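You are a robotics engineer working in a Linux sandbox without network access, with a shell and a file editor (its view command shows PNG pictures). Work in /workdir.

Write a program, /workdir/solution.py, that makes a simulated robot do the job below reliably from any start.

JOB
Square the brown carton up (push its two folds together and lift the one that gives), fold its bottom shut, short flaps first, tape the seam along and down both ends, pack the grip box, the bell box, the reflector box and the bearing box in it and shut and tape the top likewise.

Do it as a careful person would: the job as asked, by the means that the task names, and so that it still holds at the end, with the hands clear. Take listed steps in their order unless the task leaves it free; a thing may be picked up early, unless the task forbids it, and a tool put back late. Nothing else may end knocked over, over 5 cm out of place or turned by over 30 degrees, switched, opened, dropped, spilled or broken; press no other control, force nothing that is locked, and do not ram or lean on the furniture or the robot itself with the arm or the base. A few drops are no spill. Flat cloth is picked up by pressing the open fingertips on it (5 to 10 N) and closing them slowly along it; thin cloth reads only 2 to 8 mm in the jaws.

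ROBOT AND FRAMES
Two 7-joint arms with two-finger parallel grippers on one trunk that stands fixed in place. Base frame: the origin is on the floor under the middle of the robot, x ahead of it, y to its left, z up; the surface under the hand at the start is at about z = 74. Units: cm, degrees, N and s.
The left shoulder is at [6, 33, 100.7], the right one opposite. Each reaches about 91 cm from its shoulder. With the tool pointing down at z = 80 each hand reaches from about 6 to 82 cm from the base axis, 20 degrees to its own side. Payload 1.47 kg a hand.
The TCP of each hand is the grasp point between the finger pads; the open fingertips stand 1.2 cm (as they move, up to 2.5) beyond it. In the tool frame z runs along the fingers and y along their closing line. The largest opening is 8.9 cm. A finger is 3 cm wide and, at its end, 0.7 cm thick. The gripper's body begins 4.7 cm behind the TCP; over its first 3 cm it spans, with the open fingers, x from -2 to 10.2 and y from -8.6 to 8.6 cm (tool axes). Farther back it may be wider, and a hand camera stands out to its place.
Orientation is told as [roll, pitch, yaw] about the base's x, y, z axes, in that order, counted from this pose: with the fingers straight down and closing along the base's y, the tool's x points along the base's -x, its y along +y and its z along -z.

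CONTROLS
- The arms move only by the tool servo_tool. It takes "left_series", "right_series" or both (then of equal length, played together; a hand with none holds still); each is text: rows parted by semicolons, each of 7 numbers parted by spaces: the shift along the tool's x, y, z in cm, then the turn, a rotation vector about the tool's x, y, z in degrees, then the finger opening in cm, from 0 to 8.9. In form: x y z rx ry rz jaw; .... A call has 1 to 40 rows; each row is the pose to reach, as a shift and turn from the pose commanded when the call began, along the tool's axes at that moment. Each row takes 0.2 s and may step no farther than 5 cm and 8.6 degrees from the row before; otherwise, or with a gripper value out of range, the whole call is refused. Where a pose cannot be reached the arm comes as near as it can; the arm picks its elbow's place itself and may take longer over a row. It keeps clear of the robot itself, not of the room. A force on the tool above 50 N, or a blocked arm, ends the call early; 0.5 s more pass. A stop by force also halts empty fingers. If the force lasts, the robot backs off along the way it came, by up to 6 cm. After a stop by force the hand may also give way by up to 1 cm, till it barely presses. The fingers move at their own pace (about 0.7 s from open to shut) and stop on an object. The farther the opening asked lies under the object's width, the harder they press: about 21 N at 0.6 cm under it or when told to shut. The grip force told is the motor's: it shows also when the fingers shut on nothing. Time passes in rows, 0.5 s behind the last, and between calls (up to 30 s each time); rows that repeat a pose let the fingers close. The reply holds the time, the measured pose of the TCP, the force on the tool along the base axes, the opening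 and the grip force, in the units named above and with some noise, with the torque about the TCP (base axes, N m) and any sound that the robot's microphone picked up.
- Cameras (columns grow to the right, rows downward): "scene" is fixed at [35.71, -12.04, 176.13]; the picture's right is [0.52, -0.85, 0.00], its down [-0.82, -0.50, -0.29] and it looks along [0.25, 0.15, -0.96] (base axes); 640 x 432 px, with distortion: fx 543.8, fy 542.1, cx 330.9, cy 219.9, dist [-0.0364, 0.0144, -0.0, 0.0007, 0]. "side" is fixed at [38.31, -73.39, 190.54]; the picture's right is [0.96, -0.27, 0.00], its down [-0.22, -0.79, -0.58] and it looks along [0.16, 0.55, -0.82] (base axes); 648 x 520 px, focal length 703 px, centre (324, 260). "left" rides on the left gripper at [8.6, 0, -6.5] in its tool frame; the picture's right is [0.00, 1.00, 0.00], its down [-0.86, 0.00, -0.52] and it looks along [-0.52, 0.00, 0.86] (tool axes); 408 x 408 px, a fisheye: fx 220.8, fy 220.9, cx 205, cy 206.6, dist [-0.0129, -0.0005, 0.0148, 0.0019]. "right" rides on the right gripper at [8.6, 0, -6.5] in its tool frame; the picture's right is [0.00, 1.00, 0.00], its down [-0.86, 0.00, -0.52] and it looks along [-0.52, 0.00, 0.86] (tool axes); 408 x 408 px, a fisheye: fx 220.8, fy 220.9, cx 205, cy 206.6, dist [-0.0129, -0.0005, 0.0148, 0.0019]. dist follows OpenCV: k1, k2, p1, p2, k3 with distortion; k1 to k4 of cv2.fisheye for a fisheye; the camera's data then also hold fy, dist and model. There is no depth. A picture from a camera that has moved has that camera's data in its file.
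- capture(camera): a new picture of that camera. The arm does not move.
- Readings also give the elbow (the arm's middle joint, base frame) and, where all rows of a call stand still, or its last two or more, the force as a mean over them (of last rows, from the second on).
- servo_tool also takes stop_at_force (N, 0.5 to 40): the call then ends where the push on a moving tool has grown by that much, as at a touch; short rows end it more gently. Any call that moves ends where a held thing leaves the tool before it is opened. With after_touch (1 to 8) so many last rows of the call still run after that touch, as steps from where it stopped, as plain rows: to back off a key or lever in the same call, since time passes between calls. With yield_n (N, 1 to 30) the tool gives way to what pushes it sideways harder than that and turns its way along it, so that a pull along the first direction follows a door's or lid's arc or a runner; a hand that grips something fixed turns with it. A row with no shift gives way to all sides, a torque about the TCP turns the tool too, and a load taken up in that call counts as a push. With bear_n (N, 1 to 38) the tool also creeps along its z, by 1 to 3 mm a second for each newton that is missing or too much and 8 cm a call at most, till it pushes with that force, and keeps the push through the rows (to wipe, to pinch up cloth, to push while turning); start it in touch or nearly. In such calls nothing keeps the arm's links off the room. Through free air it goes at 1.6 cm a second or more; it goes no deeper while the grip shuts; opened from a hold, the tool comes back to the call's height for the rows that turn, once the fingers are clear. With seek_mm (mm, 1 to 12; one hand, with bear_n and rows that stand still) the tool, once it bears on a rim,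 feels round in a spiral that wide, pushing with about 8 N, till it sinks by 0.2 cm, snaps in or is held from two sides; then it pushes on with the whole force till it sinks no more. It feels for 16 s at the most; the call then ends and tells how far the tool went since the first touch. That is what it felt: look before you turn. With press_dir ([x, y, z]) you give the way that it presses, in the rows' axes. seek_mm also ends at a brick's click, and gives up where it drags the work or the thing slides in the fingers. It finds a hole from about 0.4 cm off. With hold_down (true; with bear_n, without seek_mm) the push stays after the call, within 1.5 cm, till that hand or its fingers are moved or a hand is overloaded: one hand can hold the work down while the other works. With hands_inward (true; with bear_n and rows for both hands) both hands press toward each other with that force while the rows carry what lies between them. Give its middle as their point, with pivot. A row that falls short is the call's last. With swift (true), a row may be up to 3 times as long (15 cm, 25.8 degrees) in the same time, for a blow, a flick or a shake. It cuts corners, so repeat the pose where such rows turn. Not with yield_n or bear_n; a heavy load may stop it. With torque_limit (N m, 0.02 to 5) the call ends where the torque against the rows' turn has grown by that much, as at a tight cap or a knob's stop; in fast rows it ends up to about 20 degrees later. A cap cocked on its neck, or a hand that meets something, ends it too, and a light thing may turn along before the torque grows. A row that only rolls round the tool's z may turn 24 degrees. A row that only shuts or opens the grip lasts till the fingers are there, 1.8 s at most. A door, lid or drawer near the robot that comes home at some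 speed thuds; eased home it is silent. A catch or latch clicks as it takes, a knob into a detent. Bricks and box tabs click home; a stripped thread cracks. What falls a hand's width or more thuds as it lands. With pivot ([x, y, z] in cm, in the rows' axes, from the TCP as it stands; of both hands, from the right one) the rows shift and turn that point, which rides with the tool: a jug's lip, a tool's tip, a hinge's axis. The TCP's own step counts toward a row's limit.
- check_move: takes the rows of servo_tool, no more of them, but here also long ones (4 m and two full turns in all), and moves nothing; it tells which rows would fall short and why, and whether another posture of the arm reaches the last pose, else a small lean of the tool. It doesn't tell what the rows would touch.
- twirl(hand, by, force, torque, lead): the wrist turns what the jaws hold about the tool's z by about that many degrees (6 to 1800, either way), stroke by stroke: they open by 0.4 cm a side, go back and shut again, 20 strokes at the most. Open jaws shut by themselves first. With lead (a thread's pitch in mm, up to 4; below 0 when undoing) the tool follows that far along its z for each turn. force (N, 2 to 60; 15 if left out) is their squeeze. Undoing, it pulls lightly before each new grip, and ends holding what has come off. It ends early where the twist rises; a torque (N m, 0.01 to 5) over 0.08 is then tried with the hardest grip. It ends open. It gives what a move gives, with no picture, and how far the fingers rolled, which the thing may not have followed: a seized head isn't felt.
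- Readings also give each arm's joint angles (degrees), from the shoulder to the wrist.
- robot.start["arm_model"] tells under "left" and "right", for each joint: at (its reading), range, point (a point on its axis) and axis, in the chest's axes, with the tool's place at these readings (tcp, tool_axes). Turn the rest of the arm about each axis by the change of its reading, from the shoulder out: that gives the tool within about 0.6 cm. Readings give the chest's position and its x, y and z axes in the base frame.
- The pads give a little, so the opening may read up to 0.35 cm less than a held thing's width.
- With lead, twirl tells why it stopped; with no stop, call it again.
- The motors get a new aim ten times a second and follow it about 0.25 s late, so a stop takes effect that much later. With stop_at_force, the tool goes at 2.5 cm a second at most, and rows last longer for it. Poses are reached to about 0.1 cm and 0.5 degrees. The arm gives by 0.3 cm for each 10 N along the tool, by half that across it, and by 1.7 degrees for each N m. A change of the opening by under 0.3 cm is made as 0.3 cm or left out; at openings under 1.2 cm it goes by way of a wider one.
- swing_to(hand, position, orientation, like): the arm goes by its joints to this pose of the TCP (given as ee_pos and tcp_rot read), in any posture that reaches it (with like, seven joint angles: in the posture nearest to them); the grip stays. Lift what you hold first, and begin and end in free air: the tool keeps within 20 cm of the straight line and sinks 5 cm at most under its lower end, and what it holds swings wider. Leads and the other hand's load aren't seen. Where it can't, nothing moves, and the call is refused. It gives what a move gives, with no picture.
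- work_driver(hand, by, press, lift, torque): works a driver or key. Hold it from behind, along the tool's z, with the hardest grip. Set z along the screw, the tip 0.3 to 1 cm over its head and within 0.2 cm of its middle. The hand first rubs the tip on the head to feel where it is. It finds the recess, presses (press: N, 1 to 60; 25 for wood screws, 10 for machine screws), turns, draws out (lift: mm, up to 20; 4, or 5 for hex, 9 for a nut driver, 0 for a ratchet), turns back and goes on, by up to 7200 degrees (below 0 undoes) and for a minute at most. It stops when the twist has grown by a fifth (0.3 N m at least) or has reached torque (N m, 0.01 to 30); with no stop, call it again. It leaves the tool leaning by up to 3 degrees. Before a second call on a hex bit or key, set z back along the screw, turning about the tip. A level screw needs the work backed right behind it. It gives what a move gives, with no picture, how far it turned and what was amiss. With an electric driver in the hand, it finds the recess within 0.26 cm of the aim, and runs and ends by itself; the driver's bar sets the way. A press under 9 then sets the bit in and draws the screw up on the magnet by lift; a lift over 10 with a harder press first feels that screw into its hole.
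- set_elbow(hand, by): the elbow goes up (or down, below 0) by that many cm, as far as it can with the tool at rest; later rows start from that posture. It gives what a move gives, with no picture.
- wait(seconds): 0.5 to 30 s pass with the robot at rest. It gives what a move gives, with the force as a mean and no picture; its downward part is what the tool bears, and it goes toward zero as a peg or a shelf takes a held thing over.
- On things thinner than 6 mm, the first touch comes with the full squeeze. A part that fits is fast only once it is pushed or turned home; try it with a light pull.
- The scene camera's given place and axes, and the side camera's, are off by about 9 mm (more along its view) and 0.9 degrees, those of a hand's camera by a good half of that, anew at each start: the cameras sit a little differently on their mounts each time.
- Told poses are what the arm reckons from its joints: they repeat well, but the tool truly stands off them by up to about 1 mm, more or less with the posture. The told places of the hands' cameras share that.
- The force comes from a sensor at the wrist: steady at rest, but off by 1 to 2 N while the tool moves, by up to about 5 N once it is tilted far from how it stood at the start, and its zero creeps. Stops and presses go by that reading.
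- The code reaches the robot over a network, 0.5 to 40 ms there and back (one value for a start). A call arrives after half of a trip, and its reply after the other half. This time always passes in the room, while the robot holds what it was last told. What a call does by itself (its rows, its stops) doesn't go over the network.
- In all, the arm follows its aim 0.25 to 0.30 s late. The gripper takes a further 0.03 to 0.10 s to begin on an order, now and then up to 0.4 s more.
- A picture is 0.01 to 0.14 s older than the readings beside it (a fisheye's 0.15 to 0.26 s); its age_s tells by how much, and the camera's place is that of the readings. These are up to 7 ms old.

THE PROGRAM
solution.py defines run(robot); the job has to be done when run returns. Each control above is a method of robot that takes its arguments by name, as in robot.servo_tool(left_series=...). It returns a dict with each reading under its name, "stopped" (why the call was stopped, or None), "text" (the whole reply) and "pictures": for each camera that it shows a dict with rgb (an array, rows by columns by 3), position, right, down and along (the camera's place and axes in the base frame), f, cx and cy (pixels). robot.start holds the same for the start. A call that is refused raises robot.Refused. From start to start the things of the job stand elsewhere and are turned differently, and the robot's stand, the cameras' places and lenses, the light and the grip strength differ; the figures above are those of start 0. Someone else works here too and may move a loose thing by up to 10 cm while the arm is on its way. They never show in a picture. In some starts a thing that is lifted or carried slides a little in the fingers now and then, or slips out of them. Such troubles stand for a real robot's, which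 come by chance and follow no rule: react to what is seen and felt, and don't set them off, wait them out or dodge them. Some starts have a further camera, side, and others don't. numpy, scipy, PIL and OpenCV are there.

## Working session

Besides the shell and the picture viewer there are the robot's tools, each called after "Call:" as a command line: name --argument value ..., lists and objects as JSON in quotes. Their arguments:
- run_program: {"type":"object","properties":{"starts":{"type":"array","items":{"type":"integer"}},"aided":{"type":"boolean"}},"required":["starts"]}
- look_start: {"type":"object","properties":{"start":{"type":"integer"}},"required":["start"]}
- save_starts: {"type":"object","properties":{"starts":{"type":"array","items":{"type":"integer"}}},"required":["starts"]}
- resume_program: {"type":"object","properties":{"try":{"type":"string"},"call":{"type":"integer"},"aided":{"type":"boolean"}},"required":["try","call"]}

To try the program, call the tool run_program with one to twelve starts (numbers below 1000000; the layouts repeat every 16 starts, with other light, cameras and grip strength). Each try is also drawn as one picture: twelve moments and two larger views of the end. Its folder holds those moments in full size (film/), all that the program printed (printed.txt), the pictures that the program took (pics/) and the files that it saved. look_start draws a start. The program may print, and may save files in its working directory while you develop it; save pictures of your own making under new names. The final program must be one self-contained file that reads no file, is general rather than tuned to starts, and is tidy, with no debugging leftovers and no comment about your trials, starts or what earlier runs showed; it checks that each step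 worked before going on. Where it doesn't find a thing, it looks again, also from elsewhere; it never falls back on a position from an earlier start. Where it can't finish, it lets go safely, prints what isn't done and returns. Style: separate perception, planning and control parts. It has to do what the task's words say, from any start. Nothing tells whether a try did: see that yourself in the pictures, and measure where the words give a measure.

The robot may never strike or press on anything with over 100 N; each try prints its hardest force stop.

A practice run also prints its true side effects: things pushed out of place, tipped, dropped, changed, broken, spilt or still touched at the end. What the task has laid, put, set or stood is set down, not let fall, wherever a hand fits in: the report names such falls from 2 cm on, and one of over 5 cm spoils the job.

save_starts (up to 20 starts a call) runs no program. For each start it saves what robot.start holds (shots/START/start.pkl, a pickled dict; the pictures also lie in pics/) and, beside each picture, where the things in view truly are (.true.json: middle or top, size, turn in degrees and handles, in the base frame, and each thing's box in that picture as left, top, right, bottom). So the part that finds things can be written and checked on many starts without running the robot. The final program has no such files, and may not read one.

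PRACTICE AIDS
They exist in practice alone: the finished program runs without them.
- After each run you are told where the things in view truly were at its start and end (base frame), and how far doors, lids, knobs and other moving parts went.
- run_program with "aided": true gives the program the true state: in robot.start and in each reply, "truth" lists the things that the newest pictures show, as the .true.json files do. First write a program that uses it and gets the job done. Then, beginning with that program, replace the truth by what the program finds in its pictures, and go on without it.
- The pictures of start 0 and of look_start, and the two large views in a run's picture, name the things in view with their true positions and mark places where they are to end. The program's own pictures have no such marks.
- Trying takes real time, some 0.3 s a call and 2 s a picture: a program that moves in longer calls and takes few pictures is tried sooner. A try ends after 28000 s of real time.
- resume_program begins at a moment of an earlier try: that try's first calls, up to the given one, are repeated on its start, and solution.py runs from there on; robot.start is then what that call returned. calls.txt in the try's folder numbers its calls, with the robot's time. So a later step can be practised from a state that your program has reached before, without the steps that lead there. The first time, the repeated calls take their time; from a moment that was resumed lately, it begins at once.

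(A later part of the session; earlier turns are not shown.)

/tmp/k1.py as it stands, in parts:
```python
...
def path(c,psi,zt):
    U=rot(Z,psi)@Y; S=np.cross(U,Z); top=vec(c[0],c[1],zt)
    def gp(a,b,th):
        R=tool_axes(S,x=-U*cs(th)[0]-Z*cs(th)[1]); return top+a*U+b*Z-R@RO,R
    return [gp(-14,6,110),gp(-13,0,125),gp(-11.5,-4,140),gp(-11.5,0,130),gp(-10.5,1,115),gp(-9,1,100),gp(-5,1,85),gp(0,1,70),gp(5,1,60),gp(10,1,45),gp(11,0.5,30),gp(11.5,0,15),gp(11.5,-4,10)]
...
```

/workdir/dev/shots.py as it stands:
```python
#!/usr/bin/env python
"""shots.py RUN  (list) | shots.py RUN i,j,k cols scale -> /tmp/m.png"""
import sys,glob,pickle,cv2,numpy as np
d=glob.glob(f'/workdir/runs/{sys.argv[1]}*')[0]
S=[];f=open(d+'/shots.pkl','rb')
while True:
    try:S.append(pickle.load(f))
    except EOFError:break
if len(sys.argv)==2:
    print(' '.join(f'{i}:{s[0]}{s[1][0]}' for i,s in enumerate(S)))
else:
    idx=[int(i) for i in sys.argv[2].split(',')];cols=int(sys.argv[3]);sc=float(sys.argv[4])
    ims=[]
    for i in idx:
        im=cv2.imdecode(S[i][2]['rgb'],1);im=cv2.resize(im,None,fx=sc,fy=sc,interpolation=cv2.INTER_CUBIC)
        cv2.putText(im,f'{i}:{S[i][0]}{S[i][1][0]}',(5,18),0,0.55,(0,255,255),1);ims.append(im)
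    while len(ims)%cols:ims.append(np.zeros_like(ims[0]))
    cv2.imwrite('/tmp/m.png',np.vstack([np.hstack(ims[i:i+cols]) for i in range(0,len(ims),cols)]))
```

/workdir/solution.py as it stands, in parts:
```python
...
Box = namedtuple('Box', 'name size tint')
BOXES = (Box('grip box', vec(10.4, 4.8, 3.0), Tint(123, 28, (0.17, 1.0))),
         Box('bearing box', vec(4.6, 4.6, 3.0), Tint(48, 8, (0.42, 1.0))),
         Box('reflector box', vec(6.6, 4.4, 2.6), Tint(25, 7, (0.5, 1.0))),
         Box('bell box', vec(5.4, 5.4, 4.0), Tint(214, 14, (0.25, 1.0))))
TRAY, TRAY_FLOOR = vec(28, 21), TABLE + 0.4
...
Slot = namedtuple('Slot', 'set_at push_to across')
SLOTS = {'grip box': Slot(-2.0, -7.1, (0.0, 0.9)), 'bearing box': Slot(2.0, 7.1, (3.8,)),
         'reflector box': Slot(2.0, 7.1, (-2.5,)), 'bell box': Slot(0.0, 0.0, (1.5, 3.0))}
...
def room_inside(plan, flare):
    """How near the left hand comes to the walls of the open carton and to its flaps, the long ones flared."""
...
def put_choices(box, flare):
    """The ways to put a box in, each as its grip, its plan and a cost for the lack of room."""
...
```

View /tmp/m.png

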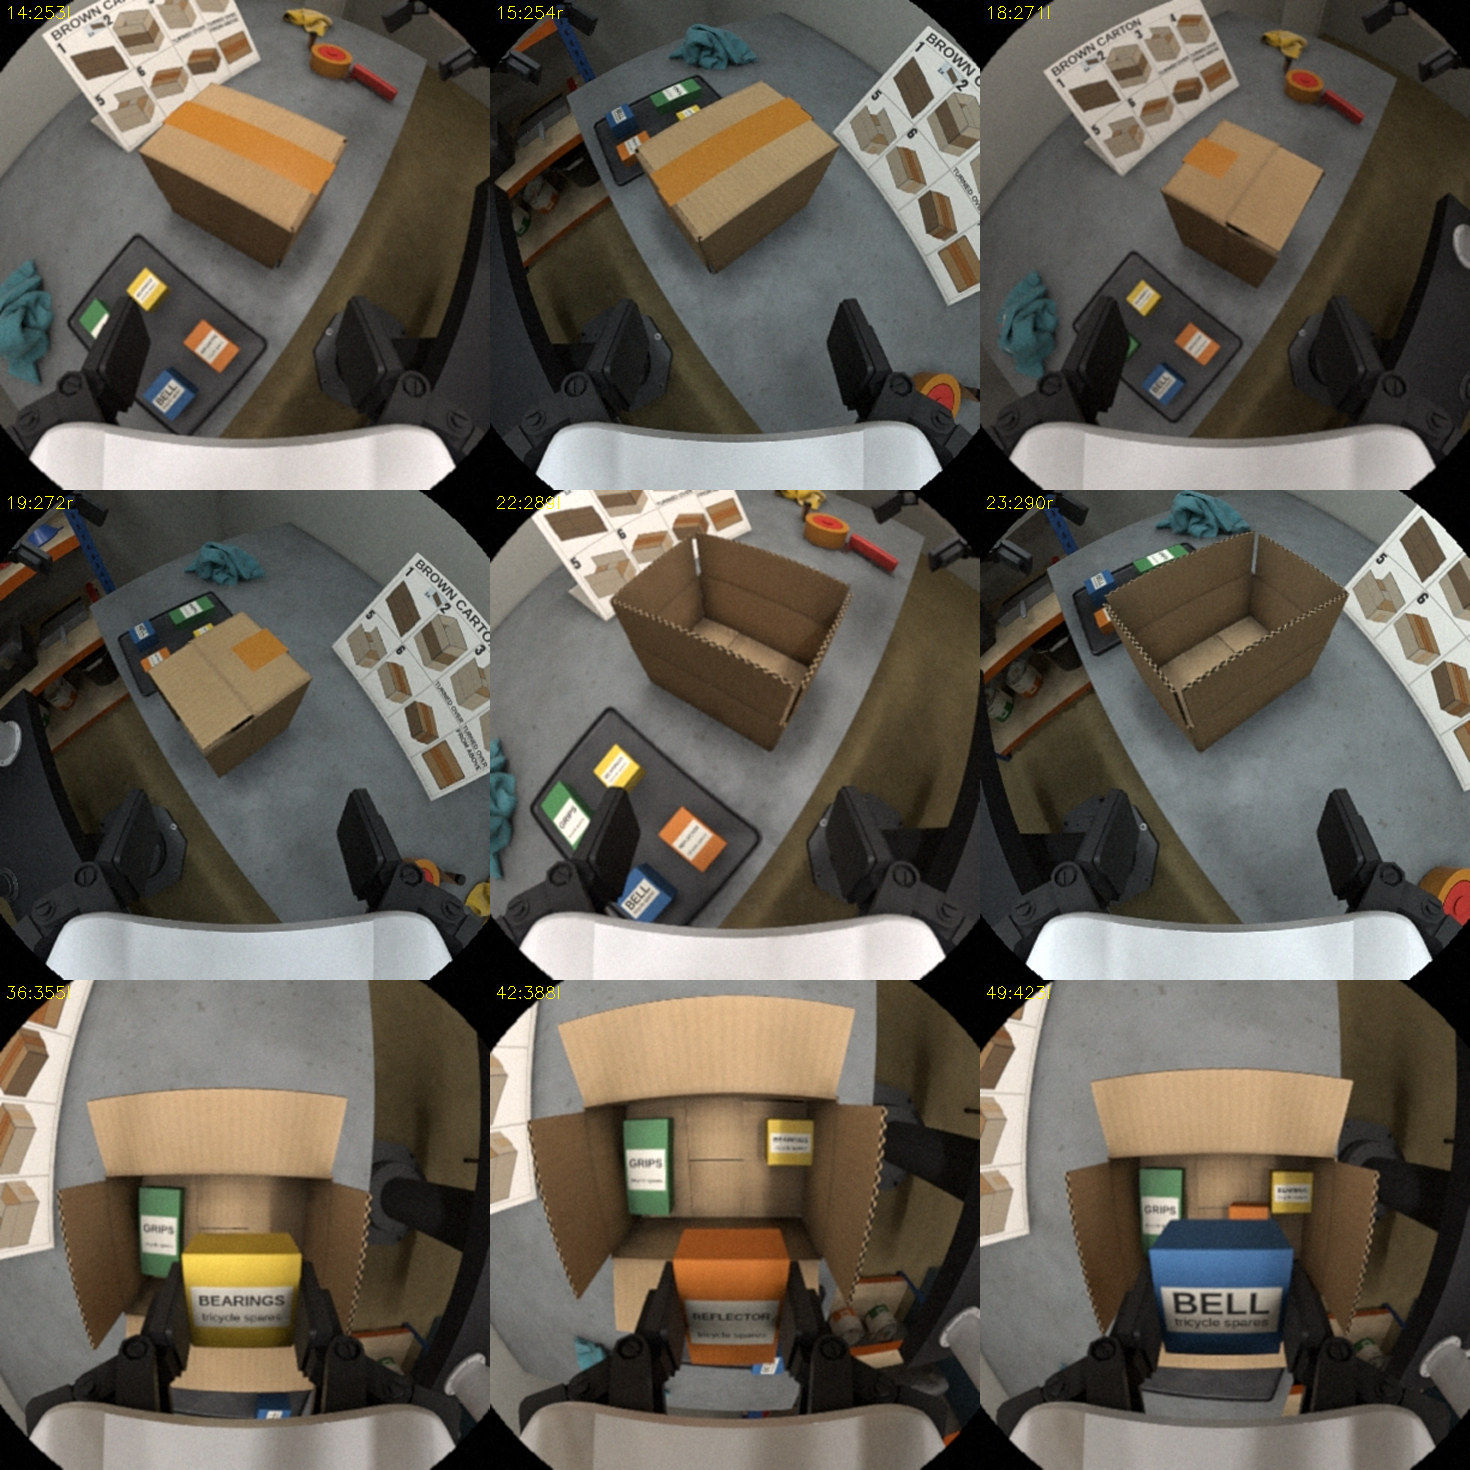

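```bash
cd /workdir/dev
cp -r src src_ctx5; cat off1.py; cat > /tmp/t1.py <<'E'
import sys; sys.path.insert(0,'/workdir')
from solution import *
import solution as S
for name,acrs,sets in (('bell box',(3.6,-3.6),0.3),('reflector box',(-3.0,3.0),2.0),('bearing box',(-3,-1.8,3),0),('grip box',(0,0.9),-2)):
    box=[b for b in BOXES if b.name==name][0]
    for a in acrs:
        S.SLOTS[name]=Slot(sets,0,(a,))
        c=sorted(put_choices(box,59),key=lambda c:c[2])[:4]
        print(name,a,[(g[:],round(k,2),round(room_inside(p,59),2)) for g,p,k in c])
E
python /tmp/t1.py
```

```text
import sys,glob,pickle,time
exec(open('/workdir/solution.py').read())
def plan_all(planner,bench,carton,spots):
    t=time.time()
    goal=planner.opening_spot(carton.spot); print(' t',round(time.time()-t,1))
    def tr(name,f):
        t=time.time()
        try: r=f(); print(name,'ok',round(time.time()-t,1),*[(planner.models[h].debug[3],round(planner.models[h].debug[4],1)) for h in HANDS if hasattr(planner.models[h],'debug')]); return r
        except Failed as e: print(name,'FAILED',e)
    if goal!=carton.spot: tr('slide',lambda:planner.choose(slide_plans(carton.spot,goal),HERE))
    tr('open',lambda:planner.choose([opening_plan()],goal))
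    tr('over',lambda:planner.choose([overbend_plan(FOLD-OPENING_SHIFT,30)],goal))
    tube=Spot(*goal.point(X*(FOLD-OPENING_SHIFT-10))[:2],goal.yaw)
    tr('stand',lambda:planner.choose(stand_up_plans(),tube))
    tr('short',lambda:planner.choose(short_flap_plans(wall_middle(False)),tube))
    t=time.time(); w=planner.work_spot(tube); print(' t',round(time.time()-t,1))
    tr('drag',lambda:planner.choose([pinch_plan(wall_middle(False),planner.way(tube,w))],HERE))
    tr('long',lambda:planner.choose(long_flap_plans(wall_middle(False),0),w))
    tr('reshort',lambda:planner.choose(short_flap_plans(wall_middle(False)),w))
    for shut in (False,True):
        top=top_of(wall_middle(shut))
        p=tr('tape',lambda:planner.choose(tape_plans(top),w,held=HELD_GUN,ignore=['tape gun']))
        if p: tr('gun',lambda:planner.choose(gun_plans(),spots['tape gun'],then=[p],held=HELD_GUN,ignore=['tape gun']))
        h=tr('hold2',lambda:planner.choose(second_hold_plans(top),w))
        if h: tr('hold1',lambda:planner.choose(first_hold_plans(top),w,then=[h]))
    tr('flip1',lambda:planner.choose(flip_plans(STANDING),w)); tr('flip2',lambda:planner.choose(flip_plans(ON_END),w))
    tr('flare',lambda:planner.choose(flare_plans(wall_middle(True)),w))
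    c=Carton(*w,90,-55,-55,0,90,STANDING)
    for b in BOXES:
        tr(b.name,lambda:planner.packing(b,spots[b.name],TRAY_FLOOR,c)); bench.forget(b.name)
    tr('short2',lambda:planner.choose(short_flap_plans(wall_middle(True)),w))
    tr('long2',lambda:planner.choose(long_flap_plans(wall_middle(True),-55),w))
if __name__=='__main__':
  for f in sorted(glob.glob(f'/workdir/runs/03[01]_start{sys.argv[1]}/survey.pkl')):
    out,st=pickle.load(open(f,'rb'))
    M={h:np.zeros(6) for h in HANDS}; P=[Picture(o[2],M[o[1]]) for o in out[1:]]
    t=time.time()
    fit=fit_carton(P[:2],FLAT_CARTON.at(Spot(60,-15,90)),35,90); print(f,fit,time.time()-t)
    c=FLAT_CARTON.at(fit.spot.facing(90))
    fit=fit_outline(P,c.shape,CARTON_TINT,c[:3],[3,3,10],list(M.values())); c=c.at(fit.spot); print(fit)
    bench=Bench(P[:2],c.spot); spots={}
    fit=fit_gun(P[1:2],Spot(55,-45,0),30,180); print('gun',fit); bench.note('tape gun',GUN_HEIGHT,fit.spot,GUN_DISCS); spots['tape gun']=fit.spot
    for b in BOXES:
        fit=fit_box(P[:1]+P[2:5],b,Spot(62,15,0),TRAY_FLOOR,30); print(b.name,fit); bench.note(b.name,b.size[2]+.4,fit.spot,box_discs(b)); spots[b.name]=fit.spot
    bench.note_tray(np.median([spots[b.name] for b in BOXES],0))
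    print('edge',bench.edge,time.time()-t)
    B=bench; im = np.clip(B.rgb * 120, 0, 255).astype(np.uint8)[..., ::-1].copy()
    for k, (h, d) in B.layers.items():
        cs = cv2.findContours((d <= 0).astype(np.uint8), cv2.RETR_EXTERNAL, cv2.CHAIN_APPROX_NONE)[0]
        cv2.drawContours(im, cs, -1, {'board': (255, 0, 0), 'other things': (255, 0, 255), 'tray': (0, 255, 255)}.get(k, (0, 255, 0)), 1)
    im[int((B.edge - B.CORNER[0]) / B.CELL)] = (0, 0, 255); cv2.imwrite(f'/tmp/w/b{sys.argv[1]}.png', im[::-1, ::-1])
    plan_all(Planner({h:ArmModel(h,st) for h in HANDS},bench),bench,c,spots)
bell box 3.6 [((16, 0), 0.4, np.float64(1.68)), ((20, 0), 0.48, np.float64(1.65)), ((24, 0), 0.56, np.float64(1.62)), ((28, 0), 0.78, np.float64(1.28))]
bell box -3.6 [((0, 0), 0.24, np.float64(1.4)), ((0, 0.8), 0.38, np.float64(1.76)), ((4, 0.8), 0.58, np.float64(1.39)), ((4, 0), 0.64, np.float64(0.97))]
reflector box -3.0 [((0, 0), 0.97, np.float64(0.71)), ((4, 0.8), 1.49, np.float64(0.62)), ((4, 1.6), 1.57, np.float64(0.71)), ((0, 0.8), 2.13, np.float64(0.38))]
reflector box 3.0 [((16, 0), 1.24, np.float64(0.71)), ((20, 0), 1.3, np.float64(0.71)), ((24, 0), 1.37, np.float64(0.71)), ((20, 0.8), 1.57, np.float64(0.71))]
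bearing box -3 [((0, 0), 0.43, np.float64(1.12)), ((4, 0), 1.46, np.float64(0.53)), ((8, 0), 5.87, np.float64(-0.18))]
bearing box -1.8 [((4, 0), 0.47, np.float64(1.15)), ((0, 0), 1.48, np.float64(0.5)), ((8, 0), 1.8, np.float64(0.44)), ((12, 0), 7.35, np.float64(-0.29))]
bearing box 3 [((20, 0), 0.53, np.float64(1.5)), ((16, 0), 0.58, np.float64(1.27)), ((24, 0), 0.9, np.float64(1.04)), ((28, 0), 1.63, np.float64(0.62))]
grip box 0 [((8, 0), 1.38, np.float64(0.58)), ((12, 0), 1.44, np.float64(0.58)), ((8, 0.8), 1.64, np.float64(0.58)), ((12, 0.8), 1.71, np.float64(0.58))]
grip box 0.9 [((8, 0), 1.38, np.float64(0.58)), ((12, 0), 1.44, np.float64(0.58)), ((12, 0.8), 1.71, np.float64(0.58)), ((16, 0.8), 1.78, np.float64(0.58))]
```

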